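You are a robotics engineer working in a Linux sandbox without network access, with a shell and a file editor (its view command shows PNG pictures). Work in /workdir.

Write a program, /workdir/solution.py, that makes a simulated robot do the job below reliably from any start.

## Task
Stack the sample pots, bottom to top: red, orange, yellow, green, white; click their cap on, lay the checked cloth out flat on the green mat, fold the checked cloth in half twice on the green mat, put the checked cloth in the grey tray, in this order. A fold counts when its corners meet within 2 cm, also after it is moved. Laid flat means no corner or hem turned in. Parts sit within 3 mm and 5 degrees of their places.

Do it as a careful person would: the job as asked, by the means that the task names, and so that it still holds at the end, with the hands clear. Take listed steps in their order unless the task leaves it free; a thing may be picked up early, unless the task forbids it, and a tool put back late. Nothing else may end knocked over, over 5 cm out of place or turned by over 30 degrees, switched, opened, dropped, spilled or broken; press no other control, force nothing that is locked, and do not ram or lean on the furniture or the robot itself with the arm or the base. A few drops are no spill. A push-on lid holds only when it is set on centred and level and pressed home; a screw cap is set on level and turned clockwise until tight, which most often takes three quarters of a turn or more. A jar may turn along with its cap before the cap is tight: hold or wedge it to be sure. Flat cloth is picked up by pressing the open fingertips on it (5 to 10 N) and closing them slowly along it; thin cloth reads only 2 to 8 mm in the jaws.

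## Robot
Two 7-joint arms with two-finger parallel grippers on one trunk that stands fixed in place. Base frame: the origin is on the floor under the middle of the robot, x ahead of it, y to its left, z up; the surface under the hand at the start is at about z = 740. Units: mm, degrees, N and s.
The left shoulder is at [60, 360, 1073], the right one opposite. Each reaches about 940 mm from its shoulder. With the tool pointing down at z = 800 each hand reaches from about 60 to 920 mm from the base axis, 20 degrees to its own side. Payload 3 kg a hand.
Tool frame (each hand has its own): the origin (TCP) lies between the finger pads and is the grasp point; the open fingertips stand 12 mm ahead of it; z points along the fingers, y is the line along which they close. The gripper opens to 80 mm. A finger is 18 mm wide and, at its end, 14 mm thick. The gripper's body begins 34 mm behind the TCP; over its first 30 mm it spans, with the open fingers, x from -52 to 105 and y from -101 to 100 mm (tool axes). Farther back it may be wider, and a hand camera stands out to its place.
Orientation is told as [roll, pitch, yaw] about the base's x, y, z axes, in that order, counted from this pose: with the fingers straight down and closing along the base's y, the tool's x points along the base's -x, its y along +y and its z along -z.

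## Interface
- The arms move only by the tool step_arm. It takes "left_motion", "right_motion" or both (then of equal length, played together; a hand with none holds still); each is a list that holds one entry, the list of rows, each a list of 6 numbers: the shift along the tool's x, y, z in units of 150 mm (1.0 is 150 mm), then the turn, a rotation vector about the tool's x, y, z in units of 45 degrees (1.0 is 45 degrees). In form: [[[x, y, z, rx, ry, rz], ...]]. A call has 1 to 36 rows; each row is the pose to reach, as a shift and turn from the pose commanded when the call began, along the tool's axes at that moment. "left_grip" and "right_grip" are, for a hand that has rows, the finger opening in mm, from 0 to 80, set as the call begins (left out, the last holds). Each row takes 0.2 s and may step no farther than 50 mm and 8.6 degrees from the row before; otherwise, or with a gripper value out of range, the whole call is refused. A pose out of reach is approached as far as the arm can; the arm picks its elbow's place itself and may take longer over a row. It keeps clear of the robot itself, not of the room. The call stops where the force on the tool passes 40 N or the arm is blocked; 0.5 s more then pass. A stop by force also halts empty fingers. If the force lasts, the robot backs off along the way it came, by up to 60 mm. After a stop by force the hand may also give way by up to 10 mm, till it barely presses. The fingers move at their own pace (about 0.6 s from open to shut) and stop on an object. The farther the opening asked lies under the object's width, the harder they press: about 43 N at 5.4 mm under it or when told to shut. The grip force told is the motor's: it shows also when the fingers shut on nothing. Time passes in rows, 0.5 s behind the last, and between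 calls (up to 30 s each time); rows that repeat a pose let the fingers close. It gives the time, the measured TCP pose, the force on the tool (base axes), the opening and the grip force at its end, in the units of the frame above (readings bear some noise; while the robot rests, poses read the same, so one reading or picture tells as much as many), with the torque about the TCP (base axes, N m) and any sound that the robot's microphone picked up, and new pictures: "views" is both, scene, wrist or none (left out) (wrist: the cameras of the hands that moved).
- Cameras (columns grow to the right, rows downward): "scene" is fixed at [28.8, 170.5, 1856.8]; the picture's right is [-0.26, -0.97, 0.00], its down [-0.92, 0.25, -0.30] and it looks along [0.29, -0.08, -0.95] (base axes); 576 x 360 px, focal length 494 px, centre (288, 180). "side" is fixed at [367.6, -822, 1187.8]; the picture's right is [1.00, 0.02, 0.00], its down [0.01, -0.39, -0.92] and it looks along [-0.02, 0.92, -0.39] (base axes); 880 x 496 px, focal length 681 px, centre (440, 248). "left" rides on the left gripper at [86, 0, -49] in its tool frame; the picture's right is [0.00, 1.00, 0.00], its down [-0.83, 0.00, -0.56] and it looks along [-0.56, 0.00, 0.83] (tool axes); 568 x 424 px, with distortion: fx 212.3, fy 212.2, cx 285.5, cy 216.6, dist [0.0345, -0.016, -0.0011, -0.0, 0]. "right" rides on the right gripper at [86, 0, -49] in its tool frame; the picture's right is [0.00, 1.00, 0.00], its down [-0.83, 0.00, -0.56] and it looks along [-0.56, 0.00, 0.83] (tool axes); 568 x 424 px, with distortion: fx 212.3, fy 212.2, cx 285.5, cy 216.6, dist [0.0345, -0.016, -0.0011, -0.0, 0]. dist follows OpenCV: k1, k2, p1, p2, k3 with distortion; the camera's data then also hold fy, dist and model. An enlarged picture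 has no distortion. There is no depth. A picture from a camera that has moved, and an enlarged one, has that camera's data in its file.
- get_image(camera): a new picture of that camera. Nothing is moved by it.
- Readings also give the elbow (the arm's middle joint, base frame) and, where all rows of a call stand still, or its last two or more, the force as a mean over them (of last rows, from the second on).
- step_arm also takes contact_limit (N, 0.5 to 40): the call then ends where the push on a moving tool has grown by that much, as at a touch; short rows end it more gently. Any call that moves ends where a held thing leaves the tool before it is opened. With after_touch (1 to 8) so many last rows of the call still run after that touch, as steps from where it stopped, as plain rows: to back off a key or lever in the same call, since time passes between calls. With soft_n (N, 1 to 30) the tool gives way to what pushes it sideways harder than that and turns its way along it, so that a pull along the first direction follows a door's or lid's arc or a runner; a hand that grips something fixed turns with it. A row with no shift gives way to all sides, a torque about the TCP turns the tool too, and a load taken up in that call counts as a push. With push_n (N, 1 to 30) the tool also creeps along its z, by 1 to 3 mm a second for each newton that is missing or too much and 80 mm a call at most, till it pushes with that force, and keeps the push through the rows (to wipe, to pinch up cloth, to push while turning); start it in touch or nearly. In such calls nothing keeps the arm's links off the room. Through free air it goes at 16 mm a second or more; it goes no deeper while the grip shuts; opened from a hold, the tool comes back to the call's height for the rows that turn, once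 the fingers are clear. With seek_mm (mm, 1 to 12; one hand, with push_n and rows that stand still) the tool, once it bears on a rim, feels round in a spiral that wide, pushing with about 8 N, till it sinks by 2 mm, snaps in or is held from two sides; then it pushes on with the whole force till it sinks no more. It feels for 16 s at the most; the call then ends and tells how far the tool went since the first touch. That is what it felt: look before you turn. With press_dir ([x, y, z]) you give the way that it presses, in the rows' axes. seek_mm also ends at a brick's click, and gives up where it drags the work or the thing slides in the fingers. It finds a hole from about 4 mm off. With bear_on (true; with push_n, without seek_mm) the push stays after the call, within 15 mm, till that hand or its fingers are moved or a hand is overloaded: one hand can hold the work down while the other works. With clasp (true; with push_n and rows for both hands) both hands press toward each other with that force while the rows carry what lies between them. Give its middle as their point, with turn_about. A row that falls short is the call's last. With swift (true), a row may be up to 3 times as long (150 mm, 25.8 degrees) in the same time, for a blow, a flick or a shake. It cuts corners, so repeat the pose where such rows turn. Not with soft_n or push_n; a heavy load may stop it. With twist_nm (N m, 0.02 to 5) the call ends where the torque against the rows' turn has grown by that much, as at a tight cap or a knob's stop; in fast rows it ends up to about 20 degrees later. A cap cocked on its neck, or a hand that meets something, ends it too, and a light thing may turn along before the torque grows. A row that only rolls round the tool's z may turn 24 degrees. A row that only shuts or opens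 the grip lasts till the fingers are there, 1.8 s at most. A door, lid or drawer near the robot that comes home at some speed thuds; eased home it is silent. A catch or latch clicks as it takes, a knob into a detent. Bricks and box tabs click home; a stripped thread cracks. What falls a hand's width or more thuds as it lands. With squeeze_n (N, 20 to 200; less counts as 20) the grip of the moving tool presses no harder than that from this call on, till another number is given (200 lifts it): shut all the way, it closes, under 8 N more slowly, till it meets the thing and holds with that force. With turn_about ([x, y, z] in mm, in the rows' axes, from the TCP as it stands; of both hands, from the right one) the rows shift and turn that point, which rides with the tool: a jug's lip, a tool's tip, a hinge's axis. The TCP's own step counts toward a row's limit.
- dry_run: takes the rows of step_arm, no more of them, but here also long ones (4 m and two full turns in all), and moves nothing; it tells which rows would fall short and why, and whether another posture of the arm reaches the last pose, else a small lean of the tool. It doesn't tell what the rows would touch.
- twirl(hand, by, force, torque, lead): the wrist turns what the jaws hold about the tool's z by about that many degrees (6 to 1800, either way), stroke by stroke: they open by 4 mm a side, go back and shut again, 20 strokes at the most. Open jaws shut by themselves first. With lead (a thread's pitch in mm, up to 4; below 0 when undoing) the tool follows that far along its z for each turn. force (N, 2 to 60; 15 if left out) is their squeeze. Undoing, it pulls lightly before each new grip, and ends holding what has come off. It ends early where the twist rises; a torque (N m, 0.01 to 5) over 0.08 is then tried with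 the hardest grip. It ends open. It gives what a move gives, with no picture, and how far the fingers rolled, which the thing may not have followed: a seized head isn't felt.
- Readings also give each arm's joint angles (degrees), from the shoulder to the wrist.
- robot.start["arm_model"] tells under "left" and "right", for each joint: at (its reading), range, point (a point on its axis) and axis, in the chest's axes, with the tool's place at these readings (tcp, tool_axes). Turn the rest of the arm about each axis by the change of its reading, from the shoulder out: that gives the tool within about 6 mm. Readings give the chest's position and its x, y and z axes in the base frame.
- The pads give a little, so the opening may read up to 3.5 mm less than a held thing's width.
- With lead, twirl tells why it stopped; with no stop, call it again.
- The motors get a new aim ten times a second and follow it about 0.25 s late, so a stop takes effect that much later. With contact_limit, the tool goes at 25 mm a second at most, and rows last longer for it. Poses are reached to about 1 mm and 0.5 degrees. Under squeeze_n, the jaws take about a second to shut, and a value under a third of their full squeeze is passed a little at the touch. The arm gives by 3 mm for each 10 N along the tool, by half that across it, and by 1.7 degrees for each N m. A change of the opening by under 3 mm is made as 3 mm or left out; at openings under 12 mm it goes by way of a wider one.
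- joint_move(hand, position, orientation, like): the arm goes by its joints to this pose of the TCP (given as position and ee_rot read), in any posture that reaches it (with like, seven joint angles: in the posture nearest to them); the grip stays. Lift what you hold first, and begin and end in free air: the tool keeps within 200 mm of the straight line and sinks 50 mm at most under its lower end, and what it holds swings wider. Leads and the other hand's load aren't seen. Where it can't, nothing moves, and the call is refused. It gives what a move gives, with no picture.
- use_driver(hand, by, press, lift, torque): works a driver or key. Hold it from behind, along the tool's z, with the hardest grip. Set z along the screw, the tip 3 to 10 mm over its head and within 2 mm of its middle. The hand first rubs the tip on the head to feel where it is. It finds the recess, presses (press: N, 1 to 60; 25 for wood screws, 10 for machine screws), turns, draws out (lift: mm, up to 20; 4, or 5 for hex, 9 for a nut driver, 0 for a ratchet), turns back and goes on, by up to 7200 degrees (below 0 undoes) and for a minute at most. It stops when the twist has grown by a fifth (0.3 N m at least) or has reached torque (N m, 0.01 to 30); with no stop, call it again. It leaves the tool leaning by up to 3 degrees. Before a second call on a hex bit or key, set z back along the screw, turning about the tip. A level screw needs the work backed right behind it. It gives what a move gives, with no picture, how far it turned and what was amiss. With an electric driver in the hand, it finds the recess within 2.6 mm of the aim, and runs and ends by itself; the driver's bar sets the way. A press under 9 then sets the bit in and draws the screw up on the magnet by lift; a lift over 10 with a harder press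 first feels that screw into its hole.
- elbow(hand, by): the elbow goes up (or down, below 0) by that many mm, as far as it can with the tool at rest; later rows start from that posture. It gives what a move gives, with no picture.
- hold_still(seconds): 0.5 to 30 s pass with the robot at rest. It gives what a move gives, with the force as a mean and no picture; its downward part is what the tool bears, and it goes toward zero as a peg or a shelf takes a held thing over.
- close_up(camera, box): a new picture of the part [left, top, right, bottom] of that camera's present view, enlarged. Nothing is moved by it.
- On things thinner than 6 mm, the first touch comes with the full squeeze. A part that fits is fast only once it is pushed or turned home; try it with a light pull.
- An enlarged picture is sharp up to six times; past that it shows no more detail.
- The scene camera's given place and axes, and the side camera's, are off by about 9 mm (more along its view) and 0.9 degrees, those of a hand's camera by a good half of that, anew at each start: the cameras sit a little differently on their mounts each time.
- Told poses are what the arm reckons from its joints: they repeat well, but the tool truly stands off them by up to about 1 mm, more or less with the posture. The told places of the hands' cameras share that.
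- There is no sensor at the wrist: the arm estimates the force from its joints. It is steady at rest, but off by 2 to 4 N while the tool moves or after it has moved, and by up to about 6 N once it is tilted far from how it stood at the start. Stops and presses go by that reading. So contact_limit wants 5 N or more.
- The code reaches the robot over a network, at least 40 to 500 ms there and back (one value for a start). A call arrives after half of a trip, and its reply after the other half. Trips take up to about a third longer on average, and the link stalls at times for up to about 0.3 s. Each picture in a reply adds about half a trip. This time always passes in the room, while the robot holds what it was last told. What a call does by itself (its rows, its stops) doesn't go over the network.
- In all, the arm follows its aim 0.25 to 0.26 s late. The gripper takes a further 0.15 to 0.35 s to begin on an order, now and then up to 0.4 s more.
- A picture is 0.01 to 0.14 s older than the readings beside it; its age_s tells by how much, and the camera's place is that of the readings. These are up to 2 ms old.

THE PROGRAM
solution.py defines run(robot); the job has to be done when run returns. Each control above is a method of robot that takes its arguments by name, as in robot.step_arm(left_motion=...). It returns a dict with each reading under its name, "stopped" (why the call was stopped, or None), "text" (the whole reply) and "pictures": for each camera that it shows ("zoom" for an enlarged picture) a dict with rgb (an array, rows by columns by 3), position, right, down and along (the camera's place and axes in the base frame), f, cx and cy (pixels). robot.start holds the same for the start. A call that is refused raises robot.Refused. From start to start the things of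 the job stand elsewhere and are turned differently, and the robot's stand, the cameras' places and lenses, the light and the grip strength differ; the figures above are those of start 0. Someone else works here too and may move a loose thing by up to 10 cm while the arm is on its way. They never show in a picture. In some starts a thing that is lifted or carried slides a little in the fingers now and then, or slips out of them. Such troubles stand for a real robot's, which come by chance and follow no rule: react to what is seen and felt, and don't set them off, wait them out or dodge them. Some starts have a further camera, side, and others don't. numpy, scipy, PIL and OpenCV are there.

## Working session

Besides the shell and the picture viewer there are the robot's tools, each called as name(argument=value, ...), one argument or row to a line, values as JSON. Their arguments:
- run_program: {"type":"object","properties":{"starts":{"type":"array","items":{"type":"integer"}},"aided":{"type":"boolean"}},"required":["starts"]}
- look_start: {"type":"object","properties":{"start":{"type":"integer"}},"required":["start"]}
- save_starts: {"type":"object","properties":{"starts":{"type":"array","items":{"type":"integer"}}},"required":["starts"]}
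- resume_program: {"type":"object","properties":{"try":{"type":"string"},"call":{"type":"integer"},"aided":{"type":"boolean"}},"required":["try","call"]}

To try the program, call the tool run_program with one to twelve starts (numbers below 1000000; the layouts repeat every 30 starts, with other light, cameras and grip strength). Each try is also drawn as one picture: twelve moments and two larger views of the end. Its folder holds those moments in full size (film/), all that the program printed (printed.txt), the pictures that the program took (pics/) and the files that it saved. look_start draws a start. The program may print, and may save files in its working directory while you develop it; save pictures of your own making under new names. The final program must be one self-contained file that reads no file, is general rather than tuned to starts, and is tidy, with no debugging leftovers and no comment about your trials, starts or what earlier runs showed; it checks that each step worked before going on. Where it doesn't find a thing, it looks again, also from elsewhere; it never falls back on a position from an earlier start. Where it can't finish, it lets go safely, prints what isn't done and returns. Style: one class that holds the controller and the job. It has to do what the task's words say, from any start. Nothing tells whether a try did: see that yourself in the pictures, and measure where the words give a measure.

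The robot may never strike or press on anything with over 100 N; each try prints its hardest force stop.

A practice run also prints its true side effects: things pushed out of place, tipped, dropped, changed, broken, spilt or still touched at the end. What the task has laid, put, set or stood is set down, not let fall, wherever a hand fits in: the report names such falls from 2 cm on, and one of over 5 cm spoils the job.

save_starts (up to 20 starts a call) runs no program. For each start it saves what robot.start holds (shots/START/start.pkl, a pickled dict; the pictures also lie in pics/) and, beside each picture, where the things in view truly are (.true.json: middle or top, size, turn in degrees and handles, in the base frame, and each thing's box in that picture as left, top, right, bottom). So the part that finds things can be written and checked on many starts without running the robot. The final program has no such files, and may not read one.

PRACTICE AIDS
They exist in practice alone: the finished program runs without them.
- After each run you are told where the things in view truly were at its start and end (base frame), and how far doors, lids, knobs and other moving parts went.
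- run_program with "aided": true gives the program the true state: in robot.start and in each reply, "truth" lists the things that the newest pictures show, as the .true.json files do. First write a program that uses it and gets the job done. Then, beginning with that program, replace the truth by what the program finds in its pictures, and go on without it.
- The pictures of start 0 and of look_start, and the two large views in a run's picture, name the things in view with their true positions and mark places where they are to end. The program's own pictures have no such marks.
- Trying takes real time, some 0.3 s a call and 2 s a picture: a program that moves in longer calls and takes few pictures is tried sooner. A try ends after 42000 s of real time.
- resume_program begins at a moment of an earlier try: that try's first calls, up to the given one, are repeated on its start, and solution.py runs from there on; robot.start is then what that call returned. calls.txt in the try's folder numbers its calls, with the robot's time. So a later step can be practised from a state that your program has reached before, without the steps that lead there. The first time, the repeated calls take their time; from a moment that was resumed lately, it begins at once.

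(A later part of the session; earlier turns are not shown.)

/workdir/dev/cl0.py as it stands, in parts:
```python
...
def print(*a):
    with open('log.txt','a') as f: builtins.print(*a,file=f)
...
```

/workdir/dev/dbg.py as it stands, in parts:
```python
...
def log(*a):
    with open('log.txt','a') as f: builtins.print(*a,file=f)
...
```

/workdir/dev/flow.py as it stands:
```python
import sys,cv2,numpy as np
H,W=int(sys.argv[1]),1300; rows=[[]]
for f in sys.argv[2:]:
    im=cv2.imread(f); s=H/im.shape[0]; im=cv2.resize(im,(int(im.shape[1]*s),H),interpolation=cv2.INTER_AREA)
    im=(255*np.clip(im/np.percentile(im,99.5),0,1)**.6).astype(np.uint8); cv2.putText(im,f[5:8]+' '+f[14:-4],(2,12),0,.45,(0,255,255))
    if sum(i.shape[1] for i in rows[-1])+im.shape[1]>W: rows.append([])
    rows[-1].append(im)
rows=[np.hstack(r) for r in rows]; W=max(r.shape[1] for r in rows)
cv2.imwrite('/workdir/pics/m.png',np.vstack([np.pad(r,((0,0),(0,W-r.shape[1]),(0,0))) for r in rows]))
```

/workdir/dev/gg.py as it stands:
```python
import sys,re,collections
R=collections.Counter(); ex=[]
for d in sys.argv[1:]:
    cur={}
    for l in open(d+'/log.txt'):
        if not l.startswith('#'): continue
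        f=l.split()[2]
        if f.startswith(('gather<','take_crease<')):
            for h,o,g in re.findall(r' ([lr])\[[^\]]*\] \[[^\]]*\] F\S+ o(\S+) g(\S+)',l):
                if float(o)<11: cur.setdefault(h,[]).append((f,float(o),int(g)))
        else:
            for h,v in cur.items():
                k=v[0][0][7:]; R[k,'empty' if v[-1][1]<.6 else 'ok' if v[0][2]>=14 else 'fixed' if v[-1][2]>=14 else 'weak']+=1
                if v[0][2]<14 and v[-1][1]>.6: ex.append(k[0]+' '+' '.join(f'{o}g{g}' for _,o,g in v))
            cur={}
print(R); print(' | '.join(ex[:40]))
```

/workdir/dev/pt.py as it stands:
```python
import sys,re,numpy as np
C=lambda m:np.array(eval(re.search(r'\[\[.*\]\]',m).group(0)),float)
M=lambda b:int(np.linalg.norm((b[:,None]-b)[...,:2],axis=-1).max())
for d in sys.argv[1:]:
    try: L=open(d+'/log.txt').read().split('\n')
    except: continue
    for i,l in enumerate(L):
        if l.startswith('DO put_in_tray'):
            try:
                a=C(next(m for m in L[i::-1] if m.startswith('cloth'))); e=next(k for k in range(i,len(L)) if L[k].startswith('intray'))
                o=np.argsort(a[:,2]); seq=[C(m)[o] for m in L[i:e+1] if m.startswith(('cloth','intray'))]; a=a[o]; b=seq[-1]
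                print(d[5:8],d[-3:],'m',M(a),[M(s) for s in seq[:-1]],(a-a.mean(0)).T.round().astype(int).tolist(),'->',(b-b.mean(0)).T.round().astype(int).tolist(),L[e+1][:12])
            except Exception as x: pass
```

run_program(
  starts=[195,196,197,199,210,211,213,214,215,217,218,221],
  aided=true,
)

```text
start 195: the program ran to its end; ended at 1278 s after 615 calls; force stops 0; side effects: none; picture: runs/121_start195/film.png
truly, at the start (base frame, mm): red sample pot middle [401.0, -118.0, 760.0], turned -76.0 degrees; orange sample pot middle [314.0, -325.0, 760.0], turned -94.0 degrees; yellow sample pot middle [399.0, -311.0, 760.0], turned -105.0 degrees; green sample pot middle [391.0, -213.0, 760.0], turned -176.0 degrees; white sample pot middle [299.0, -105.0, 760.0], turned 33.0 degrees; black pot cap middle [300.0, -225.0, 748.0], turned 90.0 degrees; checked cloth middle [437.0, 205.0, 765.0], its own corners [[424.0, 166.0, 741.0], [497.0, 114.0, 742.0], [389.0, 197.0, 773.0], [390.0, 382.0, 741.0]], 18% lying open; green mat top [498.0, 195.0, 740.0], turned -90.0 degrees; grey tray top [573.0, -245.0, 744.0], turned -90.0 degrees; grey tray middle [573.0, -245.0, 755.0], turned -90.0 degrees; yellow t-shirt middle [392.0, 644.0, 770.0], its own corners (two of the hem, then the upper outer ends) [[314.0, 665.0, 742.0], [380.0, 616.0, 744.0], [379.0, 559.0, 741.0], [337.0, 734.0, 741.0]], the middle of its top edge [490.0, 620.0, 749.0], 17% lying open
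truly, at the end (base frame, mm): red sample pot middle [751.0, -315.0, 760.0], turned -126.0 degrees; orange sample pot middle [751.0, -316.0, 794.0], turned -145.0 degrees; yellow sample pot middle [751.0, -315.0, 828.0], turned -155.0 degrees; green sample pot middle [751.0, -314.0, 862.0], turned 134.0 degrees; white sample pot middle [751.0, -314.0, 896.0], turned -16.0 degrees; black pot cap middle [751.0, -314.0, 919.0], turned 40.0 degrees; checked cloth middle [489.0, 235.0, 744.0], its own corners [[297.0, 264.0, 741.0], [603.0, 384.0, 747.0], [610.0, 377.0, 752.0], [309.0, 264.0, 746.0]], 46% lying open; green mat top [498.0, 195.0, 740.0], turned -90.0 degrees; grey tray top [573.0, -245.0, 744.0], turned -90.0 degrees; grey tray middle [573.0, -245.0, 755.0], turned -90.0 degrees; yellow t-shirt middle [392.0, 644.0, 770.0], its own corners (two of the hem, then the upper outer ends) [[314.0, 665.0, 742.0], [380.0, 616.0, 744.0], [379.0, 559.0, 741.0], [337.0, 734.0, 741.0]], the middle of its top edge [490.0, 620.0, 749.0], 17% lying open
Stopped, because practice time is over. Not done: laying out and folding the cloth, and putting it in the tray.

start 196: the program ran to its end; ended at 1323 s after 660 calls; force stops 1, the hardest at 46 N; side effects: none; picture: runs/121_start196/film.png
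truly, at the start (base frame, mm): red sample pot middle [397.0, -31.0, 760.0], turned -163.0 degrees; orange sample pot middle [289.0, -220.0, 760.0], turned -153.0 degrees; yellow sample pot middle [384.0, -217.0, 760.0], turned -90.0 degrees; green sample pot middle [391.0, -137.0, 760.0], turned -91.0 degrees; white sample pot middle [282.0, -48.0, 760.0], turned 66.0 degrees; black pot cap middle [309.0, -134.0, 748.0], turned 173.0 degrees; checked cloth middle [507.0, 256.0, 763.0], its own corners [[469.0, 210.0, 741.0], [535.0, 159.0, 741.0], [453.0, 227.0, 758.0], [422.0, 380.0, 741.0]], 19% lying open; green mat top [498.0, 295.0, 740.0], turned -90.0 degrees; grey tray top [573.0, -145.0, 744.0], turned -90.0 degrees; grey tray middle [573.0, -145.0, 755.0], turned -90.0 degrees
truly, at the end (base frame, mm): red sample pot middle [752.0, -218.0, 760.0], turned 147.0 degrees; orange sample pot middle [752.0, -218.0, 794.0], turned 157.0 degrees; yellow sample pot middle [752.0, -218.0, 828.0], turned -171.0 degrees; green sample pot middle [752.0, -218.0, 862.0], turned -142.0 degrees; white sample pot middle [752.0, -218.0, 896.0], turned 16.0 degrees; black pot cap middle [752.0, -218.0, 919.0], turned 123.0 degrees; checked cloth middle [468.0, 259.0, 741.0], its own corners [[644.0, 53.0, 742.0], [293.0, 55.0, 745.0], [288.0, 463.0, 741.0], [639.0, 458.0, 750.0]], 100% lying open; green mat top [498.0, 295.0, 740.0], turned -90.0 degrees; grey tray top [573.0, -145.0, 744.0], turned -90.0 degrees; grey tray middle [573.0, -145.0, 755.0], turned -90.0 degrees; yellow t-shirt middle [392.0, 744.0, 770.0], its own corners (two of the hem, then the upper outer ends) [[314.0, 765.0, 742.0], [380.0, 716.0, 744.0], [379.0, 659.0, 741.0], [337.0, 834.0, 741.0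]], the middle of its top edge [490.0, 720.0, 749.0], 17% lying open
Stopped, because practice time is over. Not done: laying out and folding the cloth, and putting it in the tray.

start 197: the program ran to its end; ended at 1340 s after 676 calls; force stops 0; side effects: none; picture: runs/121_start197/film.png
truly, at the start (base frame, mm): red sample pot middle [358.0, 24.0, 760.0], turned 55.0 degrees; orange sample pot middle [312.0, -261.0, 760.0], turned -86.0 degrees; yellow sample pot middle [401.0, -260.0, 760.0], turned 1.0 degrees; green sample pot middle [390.0, -76.0, 760.0], turned 138.0 degrees; white sample pot middle [299.0, -64.0, 760.0], turned 115.0 degrees; black pot cap middle [351.0, -175.0, 748.0], turned 33.0 degrees; checked cloth middle [454.0, 191.0, 763.0], its own corners [[422.0, 160.0, 741.0], [488.0, 89.0, 752.0], [403.0, 173.0, 741.0], [408.0, 360.0, 741.0]], 18% lying open; green mat top [498.0, 245.0, 740.0], turned -90.0 degrees; grey tray top [573.0, -195.0, 744.0], turned -90.0 degrees; grey tray middle [573.0, -195.0, 755.0], turned -90.0 degrees
truly, at the end (base frame, mm): red sample pot middle [754.0, -267.0, 760.0], turned 5.0 degrees; orange sample pot middle [754.0, -267.0, 794.0], turned -137.0 degrees; yellow sample pot middle [754.0, -266.0, 828.0], turned -49.0 degrees; green sample pot middle [754.0, -267.0, 862.0], turned 88.0 degrees; white sample pot middle [753.0, -267.0, 896.0], turned 64.0 degrees; black pot cap middle [753.0, -267.0, 919.0], turned -17.0 degrees; checked cloth middle [488.0, 268.0, 744.0], its own corners [[299.0, 294.0, 742.0], [606.0, 416.0, 741.0], [605.0, 416.0, 743.0], [304.0, 292.0, 747.0]], 46% lying open; green mat top [498.0, 245.0, 740.0], turned -90.0 degrees;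 grey tray top [573.0, -195.0, 744.0], turned -90.0 degrees; grey tray middle [573.0, -195.0, 755.0], turned -90.0 degrees; yellow t-shirt middle [392.0, 694.0, 770.0], its own corners (two of the hem, then the upper outer ends) [[314.0, 715.0, 742.0], [380.0, 666.0, 744.0], [379.0, 609.0, 741.0], [337.0, 784.0, 741.0]], the middle of its top edge [490.0, 670.0, 749.0], 17% lying open
Stopped, because practice time is over. Not done: laying out and folding the cloth, and putting it in the tray.

start 199: the program ran to its end; ended at 1272 s after 725 calls; force stops 0; side effects: none; picture: runs/121_start199/film.png
truly, at the start (base frame, mm): red sample pot middle [381.0, 46.0, 760.0], turned -79.0 degrees; orange sample pot middle [320.0, -136.0, 760.0], turned -97.0 degrees; yellow sample pot middle [410.0, -118.0, 760.0], turned 92.0 degrees; green sample pot middle [381.0, -33.0, 760.0], turned -94.0 degrees; white sample pot middle [299.0, 30.0, 760.0], turned 19.0 degrees; black pot cap middle [305.0, -48.0, 748.0], turned -99.0 degrees; checked cloth middle [419.0, 318.0, 766.0], its own corners [[392.0, 267.0, 741.0], [475.0, 218.0, 742.0], [384.0, 277.0, 785.0], [322.0, 428.0, 741.0]], 16% lying open; green mat top [498.0, 395.0, 740.0], turned -90.0 degrees; grey tray top [573.0, -45.0, 744.0], turned -90.0 degrees; grey tray middle [573.0, -45.0, 755.0], turned -90.0 degrees
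truly, at the end (base frame, mm): red sample pot middle [753.0, -116.0, 760.0], turned -85.0 degrees; orange sample pot middle [754.0, -116.0, 794.0], turned -147.0 degrees; yellow sample pot middle [754.0, -116.0, 828.0], turned 42.0 degrees; green sample pot middle [753.0, -116.0, 862.0], turned -145.0 degrees; white sample pot middle [753.0, -116.0, 896.0], turned -2.0 degrees; black pot cap middle [753.0, -116.0, 919.0], turned -149.0 degrees; checked cloth middle [623.0, 446.0, 761.0], its own corners [[529.0, 382.0, 742.0], [562.0, 373.0, 741.0], [599.0, 441.0, 741.0], [569.0, 340.0, 754.0]], 19% lying open; green mat top [498.0, 395.0, 740.0], turned -90.0 degrees; grey tray top [573.0, -45.0, 744.0], turned -90.0 degrees; grey tray middle [573.0, -45.0, 755.0], turned -90.0 degrees; yellow t-shirt middle [391.0, 845.0, 770.0], its own corners (two of the hem, then the upper outer ends) [[314.0, 866.0, 742.0], [380.0, 816.0, 744.0], [379.0, 759.0, 741.0], [336.0, 934.0, 741.0]], the middle of its top edge [490.0, 820.0, 749.0], 17% lying open
Stopped, because practice time is over. Not done: laying out and folding the cloth, and putting it in the tray.

start 210: the program ran to its end; ended at 1286 s after 721 calls; force stops 1, the hardest at 50 N; side effects: none; picture: runs/121_start210/film.png
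truly, at the start (base frame, mm): red sample pot middle [400.0, -55.0, 760.0], turned -60.0 degrees; orange sample pot middle [297.0, -209.0, 760.0], turned -106.0 degrees; yellow sample pot middle [383.0, -254.0, 760.0], turned -173.0 degrees; green sample pot middle [391.0, -165.0, 760.0], turned -12.0 degrees; white sample pot middle [306.0, -25.0, 760.0], turned -89.0 degrees; black pot cap middle [299.0, -120.0, 748.0], turned -164.0 degrees; checked cloth middle [446.0, 252.0, 763.0], its own corners [[419.0, 197.0, 741.0], [489.0, 141.0, 741.0], [401.0, 228.0, 800.0], [364.0, 399.0, 741.0]], 19% lying open; green mat top [498.0, 295.0, 740.0], turned -90.0 degrees; grey tray top [573.0, -145.0, 744.0], turned -90.0 degrees; grey tray middle [573.0, -145.0, 755.0], turned -90.0 degrees
truly, at the end (base frame, mm): red sample pot middle [751.0, -216.0, 760.0], turned -110.0 degrees; orange sample pot middle [751.0, -216.0, 794.0], turned -156.0 degrees; yellow sample pot middle [751.0, -216.0, 828.0], turned 138.0 degrees; green sample pot middle [750.0, -216.0, 862.0], turned -62.0 degrees; white sample pot middle [750.0, -216.0, 896.0], turned -139.0 degrees; black pot cap middle [750.0, -216.0, 919.0], turned 145.0 degrees; checked cloth middle [455.0, 259.0, 742.0], its own corners [[282.0, 465.0, 747.0], [601.0, 437.0, 741.0], [625.0, 55.0, 741.0], [281.0, 59.0, 745.0]], 98% lying open; green mat top [498.0, 295.0, 740.0], turned -90.0 degrees; grey tray top [573.0, -145.0, 744.0], turned -90.0 degrees; grey tray middle [573.0, -145.0, 755.0], turned -90.0 degrees; yellow t-shirt middle [392.0, 744.0, 770.0], its own corners (two of the hem, then the upper outer ends) [[314.0, 765.0, 742.0], [380.0, 716.0, 744.0], [379.0, 659.0, 741.0], [337.0, 834.0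, 741.0]], the middle of its top edge [490.0, 720.0, 749.0], 17% lying open
Stopped, because practice time is over. Not done: laying out and folding the cloth, and putting it in the tray.

start 211: the program ran to its end; ended at 1320 s after 750 calls; force stops 4, the hardest at 54 N; side effects: none; picture: runs/121_start211/film.png
truly, at the start (base frame, mm): red sample pot middle [408.0, -1.0, 760.0], turned -73.0 degrees; orange sample pot middle [286.0, -239.0, 760.0], turned -174.0 degrees; yellow sample pot middle [363.0, -256.0, 760.0], turned 92.0 degrees; green sample pot middle [403.0, -148.0, 760.0], turned -98.0 degrees; white sample pot middle [304.0, -26.0, 760.0], turned -91.0 degrees; black pot cap middle [321.0, -100.0, 748.0], turned -170.0 degrees; checked cloth middle [503.0, 198.0, 765.0], its own corners [[478.0, 144.0, 742.0], [548.0, 99.0, 743.0], [448.0, 193.0, 741.0], [447.0, 354.0, 741.0]], 17% lying open; green mat top [498.0, 295.0, 740.0], turned -90.0 degrees; grey tray top [573.0, -145.0, 744.0], turned -90.0 degrees; grey tray middle [573.0, -145.0, 755.0], turned -90.0 degrees
truly, at the end (base frame, mm): red sample pot middle [754.0, -217.0, 760.0], turned -123.0 degrees; orange sample pot middle [754.0, -217.0, 794.0], turned 136.0 degrees; yellow sample pot middle [755.0, -217.0, 828.0], turned 43.0 degrees; green sample pot middle [755.0, -217.0, 862.0], turned -149.0 degrees; white sample pot middle [755.0, -217.0, 896.0], turned -111.0 degrees; black pot cap middle [755.0, -217.0, 919.0], turned 140.0 degrees; checked cloth middle [466.0, 254.0, 742.0], its own corners [[634.0, 41.0, 745.0], [300.0, 70.0, 760.0], [300.0, 464.0, 746.0], [636.0, 439.0, 741.0]], 99% lying open; green mat top [498.0,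 295.0, 740.0], turned -90.0 degrees; grey tray top [573.0, -145.0, 744.0], turned -90.0 degrees; grey tray middle [573.0, -145.0, 755.0], turned -90.0 degrees; yellow t-shirt middle [392.0, 744.0, 770.0], its own corners (two of the hem, then the upper outer ends) [[314.0, 765.0, 742.0], [380.0, 716.0, 744.0], [379.0, 659.0, 741.0], [337.0, 834.0, 741.0]], the middle of its top edge [490.0, 720.0, 749.0], 17% lying open
Stopped, because practice time is over. Not done: laying out and folding the cloth, and putting it in the tray.

start 213: the program ran to its end; ended at 1277 s after 689 calls; force stops 0; side effects: none; picture: runs/121_start213/film.png
truly, at the start (base frame, mm): red sample pot middle [404.0, -155.0, 760.0], turned -146.0 degrees; orange sample pot middle [307.0, -307.0, 760.0], turned 158.0 degrees; yellow sample pot middle [388.0, -306.0, 760.0], turned -86.0 degrees; green sample pot middle [391.0, -233.0, 760.0], turned -90.0 degrees; white sample pot middle [314.0, -147.0, 760.0], turned 46.0 degrees; black pot cap middle [311.0, -230.0, 748.0], turned 179.0 degrees; checked cloth middle [459.0, 93.0, 766.0], its own corners [[442.0, 54.0, 741.0], [490.0, -5.0, 743.0], [411.0, 74.0, 766.0], [412.0, 249.0, 741.0]], 16% lying open; green mat top [498.0, 195.0, 740.0], turned -90.0 degrees; grey tray top [573.0, -245.0, 744.0], turned -90.0 degrees; grey tray middle [573.0, -245.0, 755.0], turned -90.0 degrees
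truly, at the end (base frame, mm): red sample pot middle [750.0, -314.0, 760.0], turned 134.0 degrees; orange sample pot middle [750.0, -314.0, 794.0], turned 153.0 degrees; yellow sample pot middle [751.0, -314.0, 828.0], turned -91.0 degrees; green sample pot middle [751.0, -314.0, 862.0], turned -140.0 degrees; white sample pot middle [751.0, -314.0, 896.0], turned 26.0 degrees; black pot cap middle [751.0, -314.0, 919.0], turned 129.0 degrees; checked cloth middle [462.0, 225.0, 747.0], its own corners [[579.0, 180.0, 771.0], [504.0, 34.0, 741.0], [600.0, 420.0, 742.0], [284.0, 333.0, 756.0]], 57% lying open; green mat top [498.0, 195.0, 740.0], turned -90.0 degrees; grey tray top [573.0, -245.0, 744.0], turned -90.0 degrees; grey tray middle [573.0, -245.0, 755.0], turned -90.0 degrees; yellow t-shirt middle [392.0, 644.0, 770.0], its own corners (two of the hem, then the upper outer ends) [[314.0, 665.0, 742.0], [380.0, 616.0, 744.0], [379.0, 559.0, 741.0], [337.0, 734.0, 741.0]], the middle of its top edge [490.0, 620.0, 749.0], 17% lying open
Stopped, because practice time is over. Not done: laying out and folding the cloth, and putting it in the tray.

start 214: the program ran to its end; ended at 1284 s after 647 calls; force stops 0; side effects: none; picture: runs/121_start214/film.png
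truly, at the start (base frame, mm): red sample pot middle [393.0, -17.0, 760.0], turned -90.0 degrees; orange sample pot middle [301.0, -220.0, 760.0], turned -89.0 degrees; yellow sample pot middle [399.0, -243.0, 760.0], turned -93.0 degrees; green sample pot middle [400.0, -159.0, 760.0], turned -92.0 degrees; white sample pot middle [317.0, -58.0, 760.0], turned -88.0 degrees; black pot cap middle [308.0, -146.0, 748.0], turned -6.0 degrees; checked cloth middle [466.0, 302.0, 764.0], its own corners [[439.0, 266.0, 741.0], [498.0, 190.0, 741.0], [420.0, 298.0, 790.0], [443.0, 476.0, 741.0]], 18% lying open; green mat top [498.0, 295.0, 740.0], turned -90.0 degrees; grey tray top [573.0, -145.0, 744.0], turned -90.0 degrees; grey tray middle [573.0, -145.0, 755.0], turned -90.0 degrees
truly, at the end (base frame, mm): red sample pot middle [753.0, -215.0, 760.0], turned -140.0 degrees; orange sample pot middle [754.0, -215.0, 794.0], turned -94.0 degrees; yellow sample pot middle [753.0, -215.0, 828.0], turned -113.0 degrees; green sample pot middle [753.0, -215.0, 862.0], turned -142.0 degrees; white sample pot middle [753.0, -214.0, 896.0], turned -138.0 degrees; black pot cap middle [753.0, -214.0, 919.0], turned -56.0 degrees; checked cloth middle [458.0, 216.0, 751.0], its own corners [[449.0, 169.0, 741.0], [578.0, 166.0, 757.0], [278.0, 353.0, 744.0], [604.0, 337.0, 745.0]], 44% lying open; green mat top [498.0, 295.0, 740.0], turned -90.0 degrees; grey tray top [573.0, -145.0, 744.0], turned -90.0 degrees; grey tray middle [573.0, -145.0, 755.0], turned -90.0 degrees; yellow t-shirt middle [392.0, 744.0, 770.0], its own corners (two of the hem, then the upper outer ends) [[314.0, 765.0, 742.0], [380.0, 716.0, 744.0], [379.0, 659.0, 741.0], [337.0, 834.0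, 741.0]], the middle of its top edge [490.0, 720.0, 749.0], 17% lying open
Stopped, because practice time is over. Not done: laying out and folding the cloth, and putting it in the tray.

start 215: the program ran to its end; ended at 1305 s after 703 calls; force stops 0; side effects: none; picture: runs/121_start215/film.png
truly, at the start (base frame, mm): red sample pot middle [391.0, -14.0, 760.0], turned 168.0 degrees; orange sample pot middle [322.0, -239.0, 760.0], turned -19.0 degrees; yellow sample pot middle [408.0, -247.0, 760.0], turned -89.0 degrees; green sample pot middle [407.0, -95.0, 760.0], turned -73.0 degrees; white sample pot middle [297.0, -32.0, 760.0], turned 74.0 degrees; black pot cap middle [328.0, -135.0, 748.0], turned 13.0 degrees; checked cloth middle [473.0, 310.0, 764.0], its own corners [[437.0, 271.0, 741.0], [506.0, 219.0, 747.0], [414.0, 277.0, 744.0], [383.0, 428.0, 741.0]], 18% lying open; grey tray top [573.0, -145.0, 744.0], turned -90.0 degrees; grey tray middle [573.0, -145.0, 755.0], turned -90.0 degrees
truly, at the end (base frame, mm): red sample pot middle [755.0, -216.0, 760.0], turned 148.0 degrees; orange sample pot middle [755.0, -216.0, 794.0], turned -69.0 degrees; yellow sample pot middle [756.0, -217.0, 828.0], turned -139.0 degrees; green sample pot middle [756.0, -216.0, 862.0], turned -123.0 degrees; white sample pot middle [756.0, -216.0, 896.0], turned 29.0 degrees; black pot cap middle [756.0, -216.0, 919.0], turned -37.0 degrees; checked cloth middle [488.0, 269.0, 744.0], its own corners [[303.0, 299.0, 741.0], [619.0, 404.0, 750.0], [603.0, 416.0, 755.0], [300.0, 291.0, 748.0]], 46% lying open; green mat top [498.0, 295.0, 740.0], turned -90.0 degrees; grey tray top [573.0, -145.0, 744.0], turned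 -90.0 degrees; grey tray middle [573.0, -145.0, 755.0], turned -90.0 degrees; yellow t-shirt middle [391.0, 745.0, 770.0], its own corners (two of the hem, then the upper outer ends) [[314.0, 766.0, 742.0], [380.0, 716.0, 744.0], [379.0, 659.0, 741.0], [336.0, 834.0, 741.0]], the middle of its top edge [490.0, 720.0, 749.0], 17% lying open
Stopped, because practice time is over. Not done: laying out and folding the cloth, and putting it in the tray.

start 217: the program ran to its end; ended at 1278 s after 670 calls; force stops 0; side effects: none; picture: runs/121_start217/film.png
truly, at the start (base frame, mm): red sample pot middle [394.0, 50.0, 760.0], turned 6.0 degrees; orange sample pot middle [303.0, -158.0, 760.0], turned -87.0 degrees; yellow sample pot middle [383.0, -128.0, 760.0], turned -92.0 degrees; green sample pot middle [397.0, -49.0, 760.0], turned 36.0 degrees; white sample pot middle [307.0, 37.0, 760.0], turned -125.0 degrees; black pot cap middle [302.0, -62.0, 748.0], turned 5.0 degrees; checked cloth middle [445.0, 388.0, 763.0], its own corners [[411.0, 348.0, 741.0], [492.0, 271.0, 744.0], [400.0, 348.0, 741.0], [386.0, 559.0, 743.0]], 19% lying open; green mat top [498.0, 395.0, 740.0], turned -90.0 degrees; grey tray top [573.0, -45.0, 744.0], turned -90.0 degrees; grey tray middle [573.0, -45.0, 755.0], turned -90.0 degrees
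truly, at the end (base frame, mm): red sample pot middle [754.0, -117.0, 760.0], turned -44.0 degrees; orange sample pot middle [754.0, -117.0, 794.0], turned -137.0 degrees; yellow sample pot middle [753.0, -117.0, 828.0], turned -172.0 degrees; green sample pot middle [753.0, -117.0, 862.0], turned -14.0 degrees; white sample pot middle [754.0, -116.0, 896.0], turned -175.0 degrees; black pot cap middle [754.0, -116.0, 919.0], turned -45.0 degrees; checked cloth middle [438.0, 306.0, 750.0], its own corners [[568.0, 267.0, 746.0], [330.0, 509.0, 741.0], [568.0, 226.0, 748.0], [565.0, 237.0, 751.0]], 32% lying open; green mat top [498.0, 395.0, 740.0], turned -90.0 degrees; grey tray top [573.0, -45.0, 744.0], turned -90.0 degrees; grey tray middle [573.0, -45.0, 755.0], turned -90.0 degrees; yellow t-shirt middle [392.0, 844.0, 770.0], its own corners (two of the hem, then the upper outer ends) [[314.0, 865.0, 742.0], [381.0, 816.0, 744.0], [380.0, 759.0, 741.0], [337.0, 934.0, 741.0]], the middle of its top edge [490.0, 820.0, 749.0], 17% lying open
Stopped, because practice time is over. Not done: laying out and folding the cloth, and putting it in the tray.

start 218: the program ran to its end; ended at 1301 s after 748 calls; force stops 0; side effects: none; picture: runs/121_start218/film.png
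truly, at the start (base frame, mm): red sample pot middle [397.0, 17.0, 760.0], turned -23.0 degrees; orange sample pot middle [322.0, -185.0, 760.0], turned -80.0 degrees; yellow sample pot middle [404.0, -174.0, 760.0], turned 61.0 degrees; green sample pot middle [391.0, -77.0, 760.0], turned -114.0 degrees; white sample pot middle [302.0, 39.0, 760.0], turned -103.0 degrees; black pot cap middle [299.0, -55.0, 748.0], turned -153.0 degrees; checked cloth middle [486.0, 278.0, 764.0], its own corners [[459.0, 250.0, 741.0], [525.0, 181.0, 741.0], [432.0, 258.0, 772.0], [423.0, 429.0, 741.0]], 17% lying open; green mat top [498.0, 345.0, 740.0], turned -90.0 degrees; grey tray top [573.0, -95.0, 744.0], turned -90.0 degrees; grey tray middle [573.0, -95.0, 755.0], turned -90.0 degrees
truly, at the end (base frame, mm): red sample pot middle [752.0, -167.0, 760.0], turned -73.0 degrees; orange sample pot middle [752.0, -168.0, 794.0], turned -130.0 degrees; yellow sample pot middle [752.0, -168.0, 828.0], turned 11.0 degrees; green sample pot middle [752.0, -168.0, 862.0], turned -164.0 degrees; white sample pot middle [752.0, -168.0, 896.0], turned -151.0 degrees; black pot cap middle [752.0, -168.0, 919.0], turned 141.0 degrees; checked cloth middle [419.0, 279.0, 749.0], its own corners [[365.0, 326.0, 741.0], [602.0, 255.0, 744.0], [585.0, 206.0, 764.0], [434.0, 277.0, 742.0]], 38% lying open; green mat top [498.0, 345.0, 740.0], turned -90.0 degrees; grey tray top [573.0, -95.0, 744.0], turned -90.0 degrees; grey tray middle [573.0, -95.0, 755.0], turned -90.0 degrees; yellow t-shirt middle [391.0, 795.0, 770.0], its own corners (two of the hem, then the upper outer ends) [[314.0, 816.0, 742.0], [380.0, 766.0, 744.0], [379.0, 709.0, 741.0], [336.0, 884.0, 741.0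]], the middle of its top edge [490.0, 770.0, 749.0], 17% lying open
Stopped, because practice time is over. Not done: laying out and folding the cloth, and putting it in the tray.

start 221: the program ran to its end; ended at 1322 s after 734 calls; force stops 0; side effects: none; picture: runs/121_start221/film.png
truly, at the start (base frame, mm): red sample pot middle [389.0, 85.0, 760.0], turned 9.0 degrees; orange sample pot middle [332.0, -126.0, 760.0], turned 19.0 degrees; yellow sample pot middle [414.0, -115.0, 760.0], turned 77.0 degrees; green sample pot middle [395.0, -20.0, 760.0], turned -93.0 degrees; white sample pot middle [311.0, 87.0, 760.0], turned -88.0 degrees; black pot cap middle [297.0, 5.0, 748.0], turned 179.0 degrees; checked cloth middle [515.0, 342.0, 766.0], its own corners [[478.0, 311.0, 741.0], [527.0, 232.0, 744.0], [480.0, 369.0, 741.0], [504.0, 519.0, 741.0]], 18% lying open; green mat top [498.0, 395.0, 740.0], turned -90.0 degrees; grey tray top [573.0, -45.0, 744.0], turned -90.0 degrees; grey tray middle [573.0, -45.0, 755.0], turned -90.0 degrees; yellow t-shirt middle [391.0, 845.0, 770.0], its own corners (two of the hem, then the upper outer ends) [[314.0, 866.0, 742.0], [380.0, 816.0, 744.0], [379.0, 759.0, 741.0], [336.0, 934.0, 741.0]], the middle of its top edge [490.0, 820.0, 749.0], 17% lying open
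truly, at the end (base frame, mm): red sample pot middle [753.0, -116.0, 760.0], turned -41.0 degrees; orange sample pot middle [753.0, -116.0, 794.0], turned -31.0 degrees; yellow sample pot middle [753.0, -115.0, 828.0], turned 27.0 degrees; green sample pot middle [753.0, -115.0, 862.0], turned -143.0 degrees; white sample pot middle [752.0, -115.0, 896.0], turned -153.0 degrees; black pot cap middle [752.0, -115.0, 919.0], turned 129.0 degrees; checked cloth middle [487.0, 338.0, 744.0], its own corners [[296.0, 330.0, 741.0], [594.0, 491.0, 746.0], [595.0, 490.0, 755.0], [310.0, 324.0, 762.0]], 45% lying open; green mat top [498.0, 395.0, 740.0], turned -90.0 degrees; grey tray top [573.0, -45.0, 744.0], turned -90.0 degrees; grey tray middle [573.0, -45.0, 755.0], turned -90.0 degrees; yellow t-shirt middle [391.0, 845.0, 770.0], its own corners (two of the hem, then the upper outer ends) [[314.0, 866.0, 742.0], [380.0, 816.0, 744.0], [379.0, 759.0, 741.0], [336.0, 934.0, 741.0]], the middle of its top edge [490.0, 820.0, 749.0], 17% lying open
Stopped, because practice time is over. Not done: laying out and folding the cloth, and putting it in the tray.
```

```bash
cd /workdir; python3 dev/ev.py runs/121_* | cut -c1-1100; python3 dev/f1.py runs/121_*; python3 dev/pt.py runs/121_*; python3 dev/gg.py runs/121_* | head -1
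```

```text
121_start195 |#130 (18) fl cast#148 (34) (36) (43) sp410 (72) lay#190 sp369 (97) u u (100) s (100) s (100) FOLD1#253 (51) sf10 sf26 shake_out#292 (38) fl cast#333 (34) (46) sp464 (70) fl sp326 (84) fl sp378 (61) fl cast#428 (54) sp389 (95) lay#458 sp369 (99) u u (99) s (99) s (99) lay#525 sp367 (99) u u (100) FOLD1#574 #611GIVEUP practice time is over
121_start196 |#129 (19) fl cast#147 (39) (56) (44) (53) sp445 (56) fl sp428 (49) fl cast#230 (43) sp480 (54) fl sp390 (87) lay#282 sp369 (99) u u (99) s s (99) s s (99) FOLD1#353 (51) sf5 sf6 FOLD2#392 (28 m49) shake_out#438 (31) fl cast#479 (35) (38) sp481 (56) fl sp383 (82) lay#537 sp369 (99) u u (99) s s (99) s (99) lay#608 sp369 (99) u #645uncurl:F46 u #656GIVEUP practice time is over
121_start197 |#129 (18) fl cast#147 (42) (57) sp482 (59) fl sp320 (89) fl sp354 (73) tips#227 sp303 (92) u u (97) s s (97) s (97) dr (98) FOLD1#302 (51) sf13 sf9 FOLD2#341 (27 m45) shake_out#383 (23 m45) fl cast#424 (22) (28) #438! no second corner came to lie open (30) fl cast#460 (48) (43) sp333 (89) fl sp377 (73) tips#518 sp278 (90) u u (91) lay#571 sp369 (99) u u (100) s (100) s (100) FOLD1#633 #671GIVEUP practice time is over
121_start199 |#128 (16) fl cast#146 (31) (30) sp386 (39) fl sp430 (56) fl sp461 (38) fl cast#240 (49) sp482 (52) fl sp400 (90) lay#292 sp369 (99) u u (99) s (100) s (100) FOLD1#356 #385hang_and_trail:OOR (51) sf10 sf6 FOLD2#396 (31) shake_out#436 (16) fl cast#493 (39) sp482 (56) fl sp382 (87) lay#545 sp369 (99) u u (100) s (100) s (100) FOLD1#609 #638hang_and_trail:OOR (51) sf14 sf13 FOLD2#648 #688! the ridge did not reach the left hand (14) shake_out#698 #721GIVEUP practice time is over
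121_start210 |#129 (19) fl cast#147 (17) (26) sp299 (55) fl sp383 (56) fl sp479 (34) fl swap#227 #239gather:F50 sp277 (60) fl cast#266 (42) sp482 (52) fl sp375 (94) lay#318 sp368 (97) u u (98) s s (98) s s (98) tips#393 sp369 (99) u u (98) s s s (99) s (99) FOLD1#464 (50) sf15 sf2 FOLD2#503 #547! the ridge did not reach the left hand (15) shake_out#557 (15) fl cast#598 (38) sp412 (62) dr (63) lay#639 sp369 (97) u u (98) s s s (98) s s s #717GIVEUP practice time is over
121_start211 |#129 (17) fl cast#147 (41) sp482 (43) fl sp378 (76) dr (74) lay#210 sp368 (98) u u (99) s s (100) s (100) dr (100) FOLD1#285 (51) sf4 sf6 FOLD2#324 (28 m61) shake_out#384 (28) fl cast#425 (37) (53) (47) (50) sp377 (35) fl #478gather:F49 sp302 (33) fl #498press:F50 #499gather:F54 #501gather:F52 sp333 (31) fl sp362 (34) fl cast#552 (27) sp431 (62) fl sp324 (83) fl sp386 (66) fl cast#640 (40) (34) sp480 (56) fl sp386 (85) lay#698 sp368 (99) u u #746GIVEUP practice time is over
121_start213 |#130 (16) fl cast#148 (41) sp482 (42) fl sp384 (83) lay#200 sp369 (99) u u (99) s s s (99) s s (99) lay#279 sp369 (97) u u (98) s s s (99) s (99) FOLD1#351 (50) sf9 sf7 FOLD2#390 #430! the ridge did not reach the left hand (15) shake_out#440 (16) fl cast#481 (15) (23) #495! no second corner came to lie open (26) fl cast#517 (16) (25) sp360 (27) fl sp483 (51) fl sp325 (90) fl sp367 (80) fl cast#633 (44) sp479 (55) fl sp392 #680GIVEUP practice time is over
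121_start214 #40take_part:MEET #40take_part:OOR #41take_part:MEET #41take_part:OOR #42! the orange part is not in the jaws |#139 (18) fl cast#157 (39) (54) sp375 (70) lay#193 sp368 (98) u u (100) s s (100) s s (100) FOLD1#264 (51) sf6 sf6 FOLD2#303 (26 m15) sf11 s (26 m13) sf11 dr (25 m14) sf10 PUT#360 (21 m15) (27 m24) sf23 FETCH#394 #424REDO 847.1 (13 m58) fl cast#442 (14) (16 m61) #457! no second corner came to lie open (17 m62) fl cast#479 (27) (30) #493! no second corner came to lie open (33) fl cast#515 (28) (23) #529! no second corner came to lie open (24) fl cast#564 (21) (21) sp300 (63) fl sp323 (87) fl sp385 #639GIVEUP practice time is over
121_start215 |#129 (18) fl cast#147 (45) sp420 (75) dr (76) lay#188 sp369 (98) u u (99) FOLD1#237 (51) sf5 sf11 FOLD2#276 (27 m20) sf16 s (27 m20) sf16 dr (27 m19) sf16 PUT#337 (22 m20) (26 m16) sf20 FETCH#371 #401REDO 721.9 (13 m23) fl cast#419 (27) (25) (37) sp341 (26) fl sp285 (35) fl sp290 (45) fl sp462 (28) fl cast#541 (46) sp480 (60) fl sp382 (89) lay#593 sp369 (99) u u (98) s s (98) s (98) FOLD1#661 #698GIVEUP practice time is over
121_start217 |#128 (19) fl cast#146 (41) (59) sp480 (56) fl sp325 (92) fl sp384 (84) dr (86) dr (86) dr (86) lay#272 sp368 (98) u u (100) s s (100) FOLD1#333 #362hang_and_trail:OOR (51) sf13 sf14 FOLD2#372 (35) shake_out#414 #418press:MEET #418press:OOR #419press:MEET #419press:OOR #430take_crease:MEET #430take_crease:OOR #434press:MEET #434press:OOR #435press:MEET #435press:OOR #446take_crease:MEET #446take_crease:OOR #450press:MEET #450press:OOR #451press:MEET #451press:OOR #462take_crease:MEET #462take_crease:OOR #464! the cloth could not be pinched up (35) fl cast#487 (38) (40) sp406 (37) fl sp387 (68) dr (71) fl cast#583 (49) sp481 (52) fl swap#613 #614hover:OOR #614! the right hand does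 not reach the cloth (53) fl cast#636 (39) sp479 #661GIVEUP practice time is over
121_start218 #112carry_part:LEFT #112! stopped in row 6 (right hand): the held th |#139 (17) fl cast#157 (42) sp481 (45) fl sp398 (90) dr (97) s (97) FOLD1#223 (51) sf7 sf3 FOLD2#262 (26 m11) sf14 s (26 m12) sf13 dr (26 m11) sf14 PUT#319 (20 m12) (23 m15) sf16 FETCH#353 #384REDO 655.7 (13 m18) fl cast#402 (19) (18) #416! no second corner came to lie open (18) fl cast#438 (16) (26) #451hover:MEET #451hover:OOR #451! the right hand does not reach the cloth (22) fl cast#477 (40) (38) (41) sp361 (74) lay#519 sp369 (98) u u (98) s (99) s (99) FOLD1#582 (51) sf5 sf10 FOLD2#621 (27 m23) shake_out#661 (21) fl cast#702 (28) (32) (36) sp424 #739GIVEUP practice time is over
121_start221 |#128 (18) fl cast#146 (41) (60) sp479 (54) fl sp336 (90) fl sp384 (82) dr (84) tips#237 sp316 (93) u u (98) s s (98) s (98) dr (98) FOLD1#313 #342hang_and_trail:OOR (51) sf4 sf4 FOLD2#352 (26 m27) shake_out#398 (18 m60) fl cast#439 (15) (15) (19) #458! no second corner came to lie open (20) fl cast#480 (15) (27) sp376 (50) fl sp394 (85) lay#537 sp369 (98) u u (99) s s s (99) s s (99) tips#617 sp370 (99) u u (99) s s s (99) s s (99) FOLD1#692 #721hang_and_trail:OOR #729GIVEUP practice time is over
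order: far-left near-left (top half), far-right near-right (bottom half); end = top minus bottom (along, across) far; near
121 195 shear -4 z [1 1 2 2] L [204 200 207 207] 2.4 2.4 [33 11 16 18] end [-27   2] [-2  7]
121 195 shear 6 z [5 4 8 1] L [205 202 206 208] 2.7 2.7 [28 27 22 48] 
121 196 shear -3 z [13  8  1  1] L [197 201 206 204] 2.3 2.3 [18 17 18 16] end [-10  -2] [-10   3]
121 197 shear 14 z [1 2 1 1] L [204 202 202 201] 2.4 2.4 [27 26 22 23] end [-7 20] [ 7 19]
121 197 shear 9 z [1 5 2 1] L [207 203 204 203] 2.4 2.2 [20 16 19 18] 
121 199 shear 8 z [11  3  1  1] L [205 206 197 202] 2.3 2.6 [20 20 14 27] end [0 7] [ 8 10]
121 199 shear -10 z [2 1 4 5] L [204 204 205 202] 2.6 2.3 [32 30 33 18] end [ -1 -19] [-13 -15]
121 210 shear 19 z [ 1 17  9  1] L [205 202 202 204] 2.6 2.4 [28 17 41 36] end [ 1 10] [ 1 26]
121 211 shear 11 z [11  4  6  1] L [202 194 204 204] 2.4 2.7 [17 33 16 26] end [-6 -1] [-13   9]
121 213 shear -10 z [5 1 2 5] L [202 203 205 203] 2.4 2.4 [21 17 18 20] end [-6 -9] [ 1 -6]
121 214 shear -13 z [1 6 1 1] L [209 207 208 200] 2.2 2.2 [22 18 17 19] end [-3 -8] [ 4 -6]
121 215 shear -11 z [1 3 7 5] L [206 201 203 202] 2.6 2.6 [35 12 17 18] end [-3 -7] [ 1 -4]
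121 215 shear 5 z [8 5 1 1] L [203 199 204 203] 2.6 2.4 [26 14 24 18] 
121 217 shear 7 z [ 1  8 10  6] L [204 204 201 203] 2.2 2.5 [34 16 19 35] end [-15  16] [ 2 24]
121 218 shear -8 z [10  4  1 14] L [205 199 208 202] 2.3 2.3 [20 17 18 18] end [-8 -7] [-9 -3]
121 218 shear -16 z [11  1  3  5] L [204 207 202 198] 2.3 2.3 [19 21 17 14] end [ -8 -14] [ 0 -7]
121 221 shear 23 z [ 3  2 13  1] L [209 199 198 201] 2.4 2.4 [23 17 17 16] end [ 3 -1] [-10   8]
121 221 shear 15 z [ 3 19  5  1] L [205 200 201 202] 2.4 2.4 [17 20 18 16] 
121 214 m 13 [13, 22] [[-7, 6, 0, 0], [-2, 2, -2, 2], [-5, -5, 3, 7]] -> [[-7, 6, 0, 1], [5, 9, -2, -13], [-4, -4, 4, 4]] shortfall 23
121 215 m 16 [17, 13] [[4, -9, 3, 3], [-4, -4, 2, 6], [-4, -2, 0, 8]] -> [[-2, -6, 2, 6], [6, -5, 0, 0], [-7, 3, -1, 6]] shortfall 20
121 218 m 10 [12, 14] [[5, -3, -4, 3], [2, 2, -4, -1], [-3, -1, 0, 5]] -> [[3, -4, -5, 5], [7, 4, -5, -6], [-4, 0, 0, 5]] shortfall 16
Counter({('pinch', 'weak'): 83, ('pinch', 'ok'): 81, ('take_crease', 'ok'): 35, ('take_crease', 'weak'): 16, ('take_crease', 'fixed'): 11, ('pinch', 'fixed'): 10, ('pinch', 'empty'): 3, ('take_crease', 'empty'): 3})
```

```bash
cd /workdir; cat > dev/f5.py <<'E'
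import sys,re,numpy as np
# fold 2: state before, right hand's openings, drawn-in, left openings, result
C=lambda m:np.array(eval(re.search(r'\[\[.*\]\]',m).group(0)),float)
for d in sys.argv[1:]:
    L=open(d+'/log.txt').read().split('\n')
    for i,l in enumerate(L):
        if l.startswith('DO fold_second'):
            pre=next(m for m in L[i::-1] if m.startswith('cloth')); out=[]; res=''
            for m in L[i+1:]:
                if m.startswith('#'):
                    f=m.split()[2]
                    for h,o,g in re.findall(r' ([lr])\[[^\]]*\] \[[^\]]*\] F\S+ o(\S+) g(\S+)',m):
                        if f.startswith(('gather','regrip','take_crease')) and float(o)<12 and (int(g) or f[0]!='r') or f.startswith('catch') and h=='l' and float(o)<12: out.append(f'{h}{o}g{g}')
                elif m.startswith('drawn'): out.append('%d/%d'%tuple(np.round(np.array(m[7:-1].split(),float))))
                elif m.startswith('SETB'): res='FAIL'; break
                elif m.startswith('cloth'):
                    c=C(m); c=c[np.argsort(c[:,2])]; res=re.search(r'\[.*?\]',m).group(0)+str((c-c.mean(0)).T.round().astype(int).tolist()).replace(' ','')+re.search(r'top\d+',m).group(0); break
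            print(d[5:8],d[-3:],re.search(r'\[.*?\]',pre).group(0),re.search(r'top\d+',pre).group(0),' '.join(out),res)
E
python3 dev/f5.py runs/113_* runs/121_*; grep -h "hang_and_trail.*out of reach" runs/121_*/log.txt | cut -c1-300 | head -2; grep -E "^#(41[5-8]) " runs/121_start217/log.txt | cut -c1-250
```

```text
113 182 [210 209 359 359] top759 r3.7g31 r3.7g32 r7.4g0 r3.7g31 1/3 4/5 10/10 18/14 l5.1g31 [211 212 184 182][[4,-4,-6,4],[3,3,2,-9],[-7,-5,-4,15]]top763
113 186 [209 208 363 356] top753 r4.4g20 r4.4g20 r8.6g0 r4.7g14 6/3 8/7 12/11 l7.8g7 [211 213 186 182][[2,-6,2,4],[0,-2,0,4],[-6,-4,2,8]]top757
113 188 [210 208 359 359] top753 r3.5g32 r3.5g32 r7.4g1 r3.9g28 6/4 8/5 10/8 11/10 l10.5g29 [207 430 171 397][[35,-42,-44,52],[74,-86,-76,88],[-6,0,2,3]]top773
113 188 [210 208 356 361] top759 r5.5g8 r4.3g20 r3.5g32 r7.4g0 r3.9g29 9/7 13/10 l4.7g32 
113 189 [210 210 358 359] top759 r4.2g22 r4.2g22 r8.3g0 r4.4g17 7/4 10/6 14/11 l4.8g21 [212 210 187 182][[-1,-2,-5,9],[6,4,4,-14],[-10,-7,0,17]]top768
113 192 [212 210 363 349] top757 r8.8g33 r8.5g33 r8.8g30 4/4 6/6 8/9 10/12 l4.6g5 [209 224 198 181][[-9,7,-6,8],[-3,-2,-7,12],[-7,-7,3,11]]top765
113 193 [209 209 360 360] top753 r5.8g6 r4.2g21 r3.5g34 r7.2g0 r3.7g31 7/4 10/5 11/8 13/10 l4.5g34 [209 214 181 182][[-2,-4,-2,8],[-1,-4,4,0],[-6,-6,2,11]]top758
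113 194 [206 212 357 360] top765 r5.3g4 r3.9g21 r3.5g36 r6.9g0 r3.5g35 9/5 13/8 l6.4g7 [210 211 184 182][[-1,-4,-2,8],[2,4,-4,-2],[-9,-3,-1,13]]top763
121 196 [210 210 360 360] top755 r3.8g33 r3.5g33 r7.5g1 r3.8g30 6/4 8/5 10/8 11/9 12/11 l4.6g4 [207 238 206 183][[6,-22,-6,20],[11,-14,-8,11],[-2,-2,-2,8]]top760
121 197 [208 211 367 364] top755 r5.0g6 r4.8g6 r3.4g34 7/4 12/7 16/12 l9.1g34 [212 218 204 180][[-23,10,-2,15],[-14,6,-1,10],[-2,-2,-2,5]]top758
121 199 [210 215 362 358] top759 r11.3g1 r3.2g40 r3.2g40 r6.4g1 r3.5g40 10/6 12/8 l10.4g35 [211 309 175 321][[-28,22,49,-42],[-42,54,66,-78],[-4,-4,-1,9]]top772
121 199 [208 211 365 365] top753 r5.2g9 r4.9g8 r8.7g2 r4.1g28 9/3 10/-3 11/-10 11/-11 12/-12 11/-11 12/-12 12/-12 12/-11 13/-11 FAIL
121 210 [209 210 367 355] top763 r11.2g2 r3.4g40 r3.4g40 r7.1g1 r3.6g37 11/2 13/-1 14/7 l0.0g31 6/8 1/9 3/10 4/10 5/11 8/11 5/12 FAIL
121 211 [211 209 357 361] top758 r3.9g28 r3.6g28 r3.9g25 4/3 7/5 8/8 11/11 l2.7g28 12/-9 16/-7 18/-5 19/-3 21/-2 26/0 l4.2g28 [210 245 216 181][[5,-11,-25,32],[12,-7,-15,9],[-4,-4,3,5]]top762
121 213 [213 210 363 347] top755 r3.5g27 r3.5g27 r7.0g1 r3.5g25 5/1 5/1 5/2 5/2 6/2 6/3 6/3 6/3 6/3 6/3 FAIL
121 214 [211 210 362 359] top752 r5.4g8 r5.3g7 r3.7g26 1/8 3/10 6/14 l6.1g24 [211 211 187 182][[-7,6,0,1],[-2,2,-1,2],[-6,-6,4,8]]top756
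121 215 [210 210 365 358] top752 r5.3g5 r4.9g5 r4.1g19 2/5 3/7 5/10 5/13 6/18 l11.1g22 [212 215 191 181][[3,-10,2,4],[-3,-4,2,6],[-5,-3,1,8]]top758
121 217 [211 213 368 365] top755 r3.7g4 r2.2g39 r2.2g37 7/3 11/6 15/8 l10.2g37 [212 383 227 377][[36,-49,-44,56],[72,-56,-94,78],[-6,-4,2,6]]top773
121 218 [211 210 362 361] top754 r5.1g8 r4.7g7 r3.5g25 5/5 8/9 12/13 l4.7g8 [211 215 190 184][[4,-4,-4,4],[3,3,-3,-2],[-4,-1,0,6]]top760
121 218 [211 209 360 364] top755 r4.3g21 r3.5g35 r3.5g33 4/8 9/12 l4.7g4 [213 217 201 184][[11,-10,-8,8],[4,-2,-7,6],[-4,-3,3,4]]top763
121 221 [212 210 362 360] top754 r4.8g9 r4.8g10 r3.9g24 8/3 11/4 11/6 12/6 15/10 l3.6g38 [209 221 200 187][[8,-8,-14,13],[7,-2,-5,-1],[-6,0,1,4]]top769
#385 684.8 hang_and_trail<fold_first l[571.  481.8 774.8] [26.9  0.1 89.9] F-1.8 o22.3 g0 j3=131 r[567.1 163.3 771.7] [27.1 -0.3 90. ] F-0.4 o22.6 g0 j3=37 right hand out of reach, : row 1 (row 1: the arm is stretched; short by 5.0 mm and 0.0 degrees)
#638 1139.0 hang_and_trail<fold_first l[571.6 481.7 775.3] [27.2 -0.1 89.9] F-0.6 o21.5 g0 j3=48 r[567.8 163.1 772.3] [26.7  0.1 89.8] F0.7 o22.3 g0 j3=34 right hand out of reach, : row 1 (row 1: the arm is stretched; short by 4.0 mm and 0.0 degrees)
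#417 794.5 hover<take_crease l[330.8 271.4 849.5] [ 0.3 -0.1  0.1] F-0.9 o50.2 g0 j3=-59 
#418 795.7 press<gather l[331.  271.8 814.2] [ 0.1  0.  -0.3] F-1.8 o50.2 g0 j3=-76 left hand out of reach, : row 2 (row 2: the arm would meet the robot's body; short by 7.0 mm and 0.0 degrees)
```

```bash
cd /workdir; python3 dev/flow.py 150 runs/121_*/*_[rl].png
```

```text
(no output)
```

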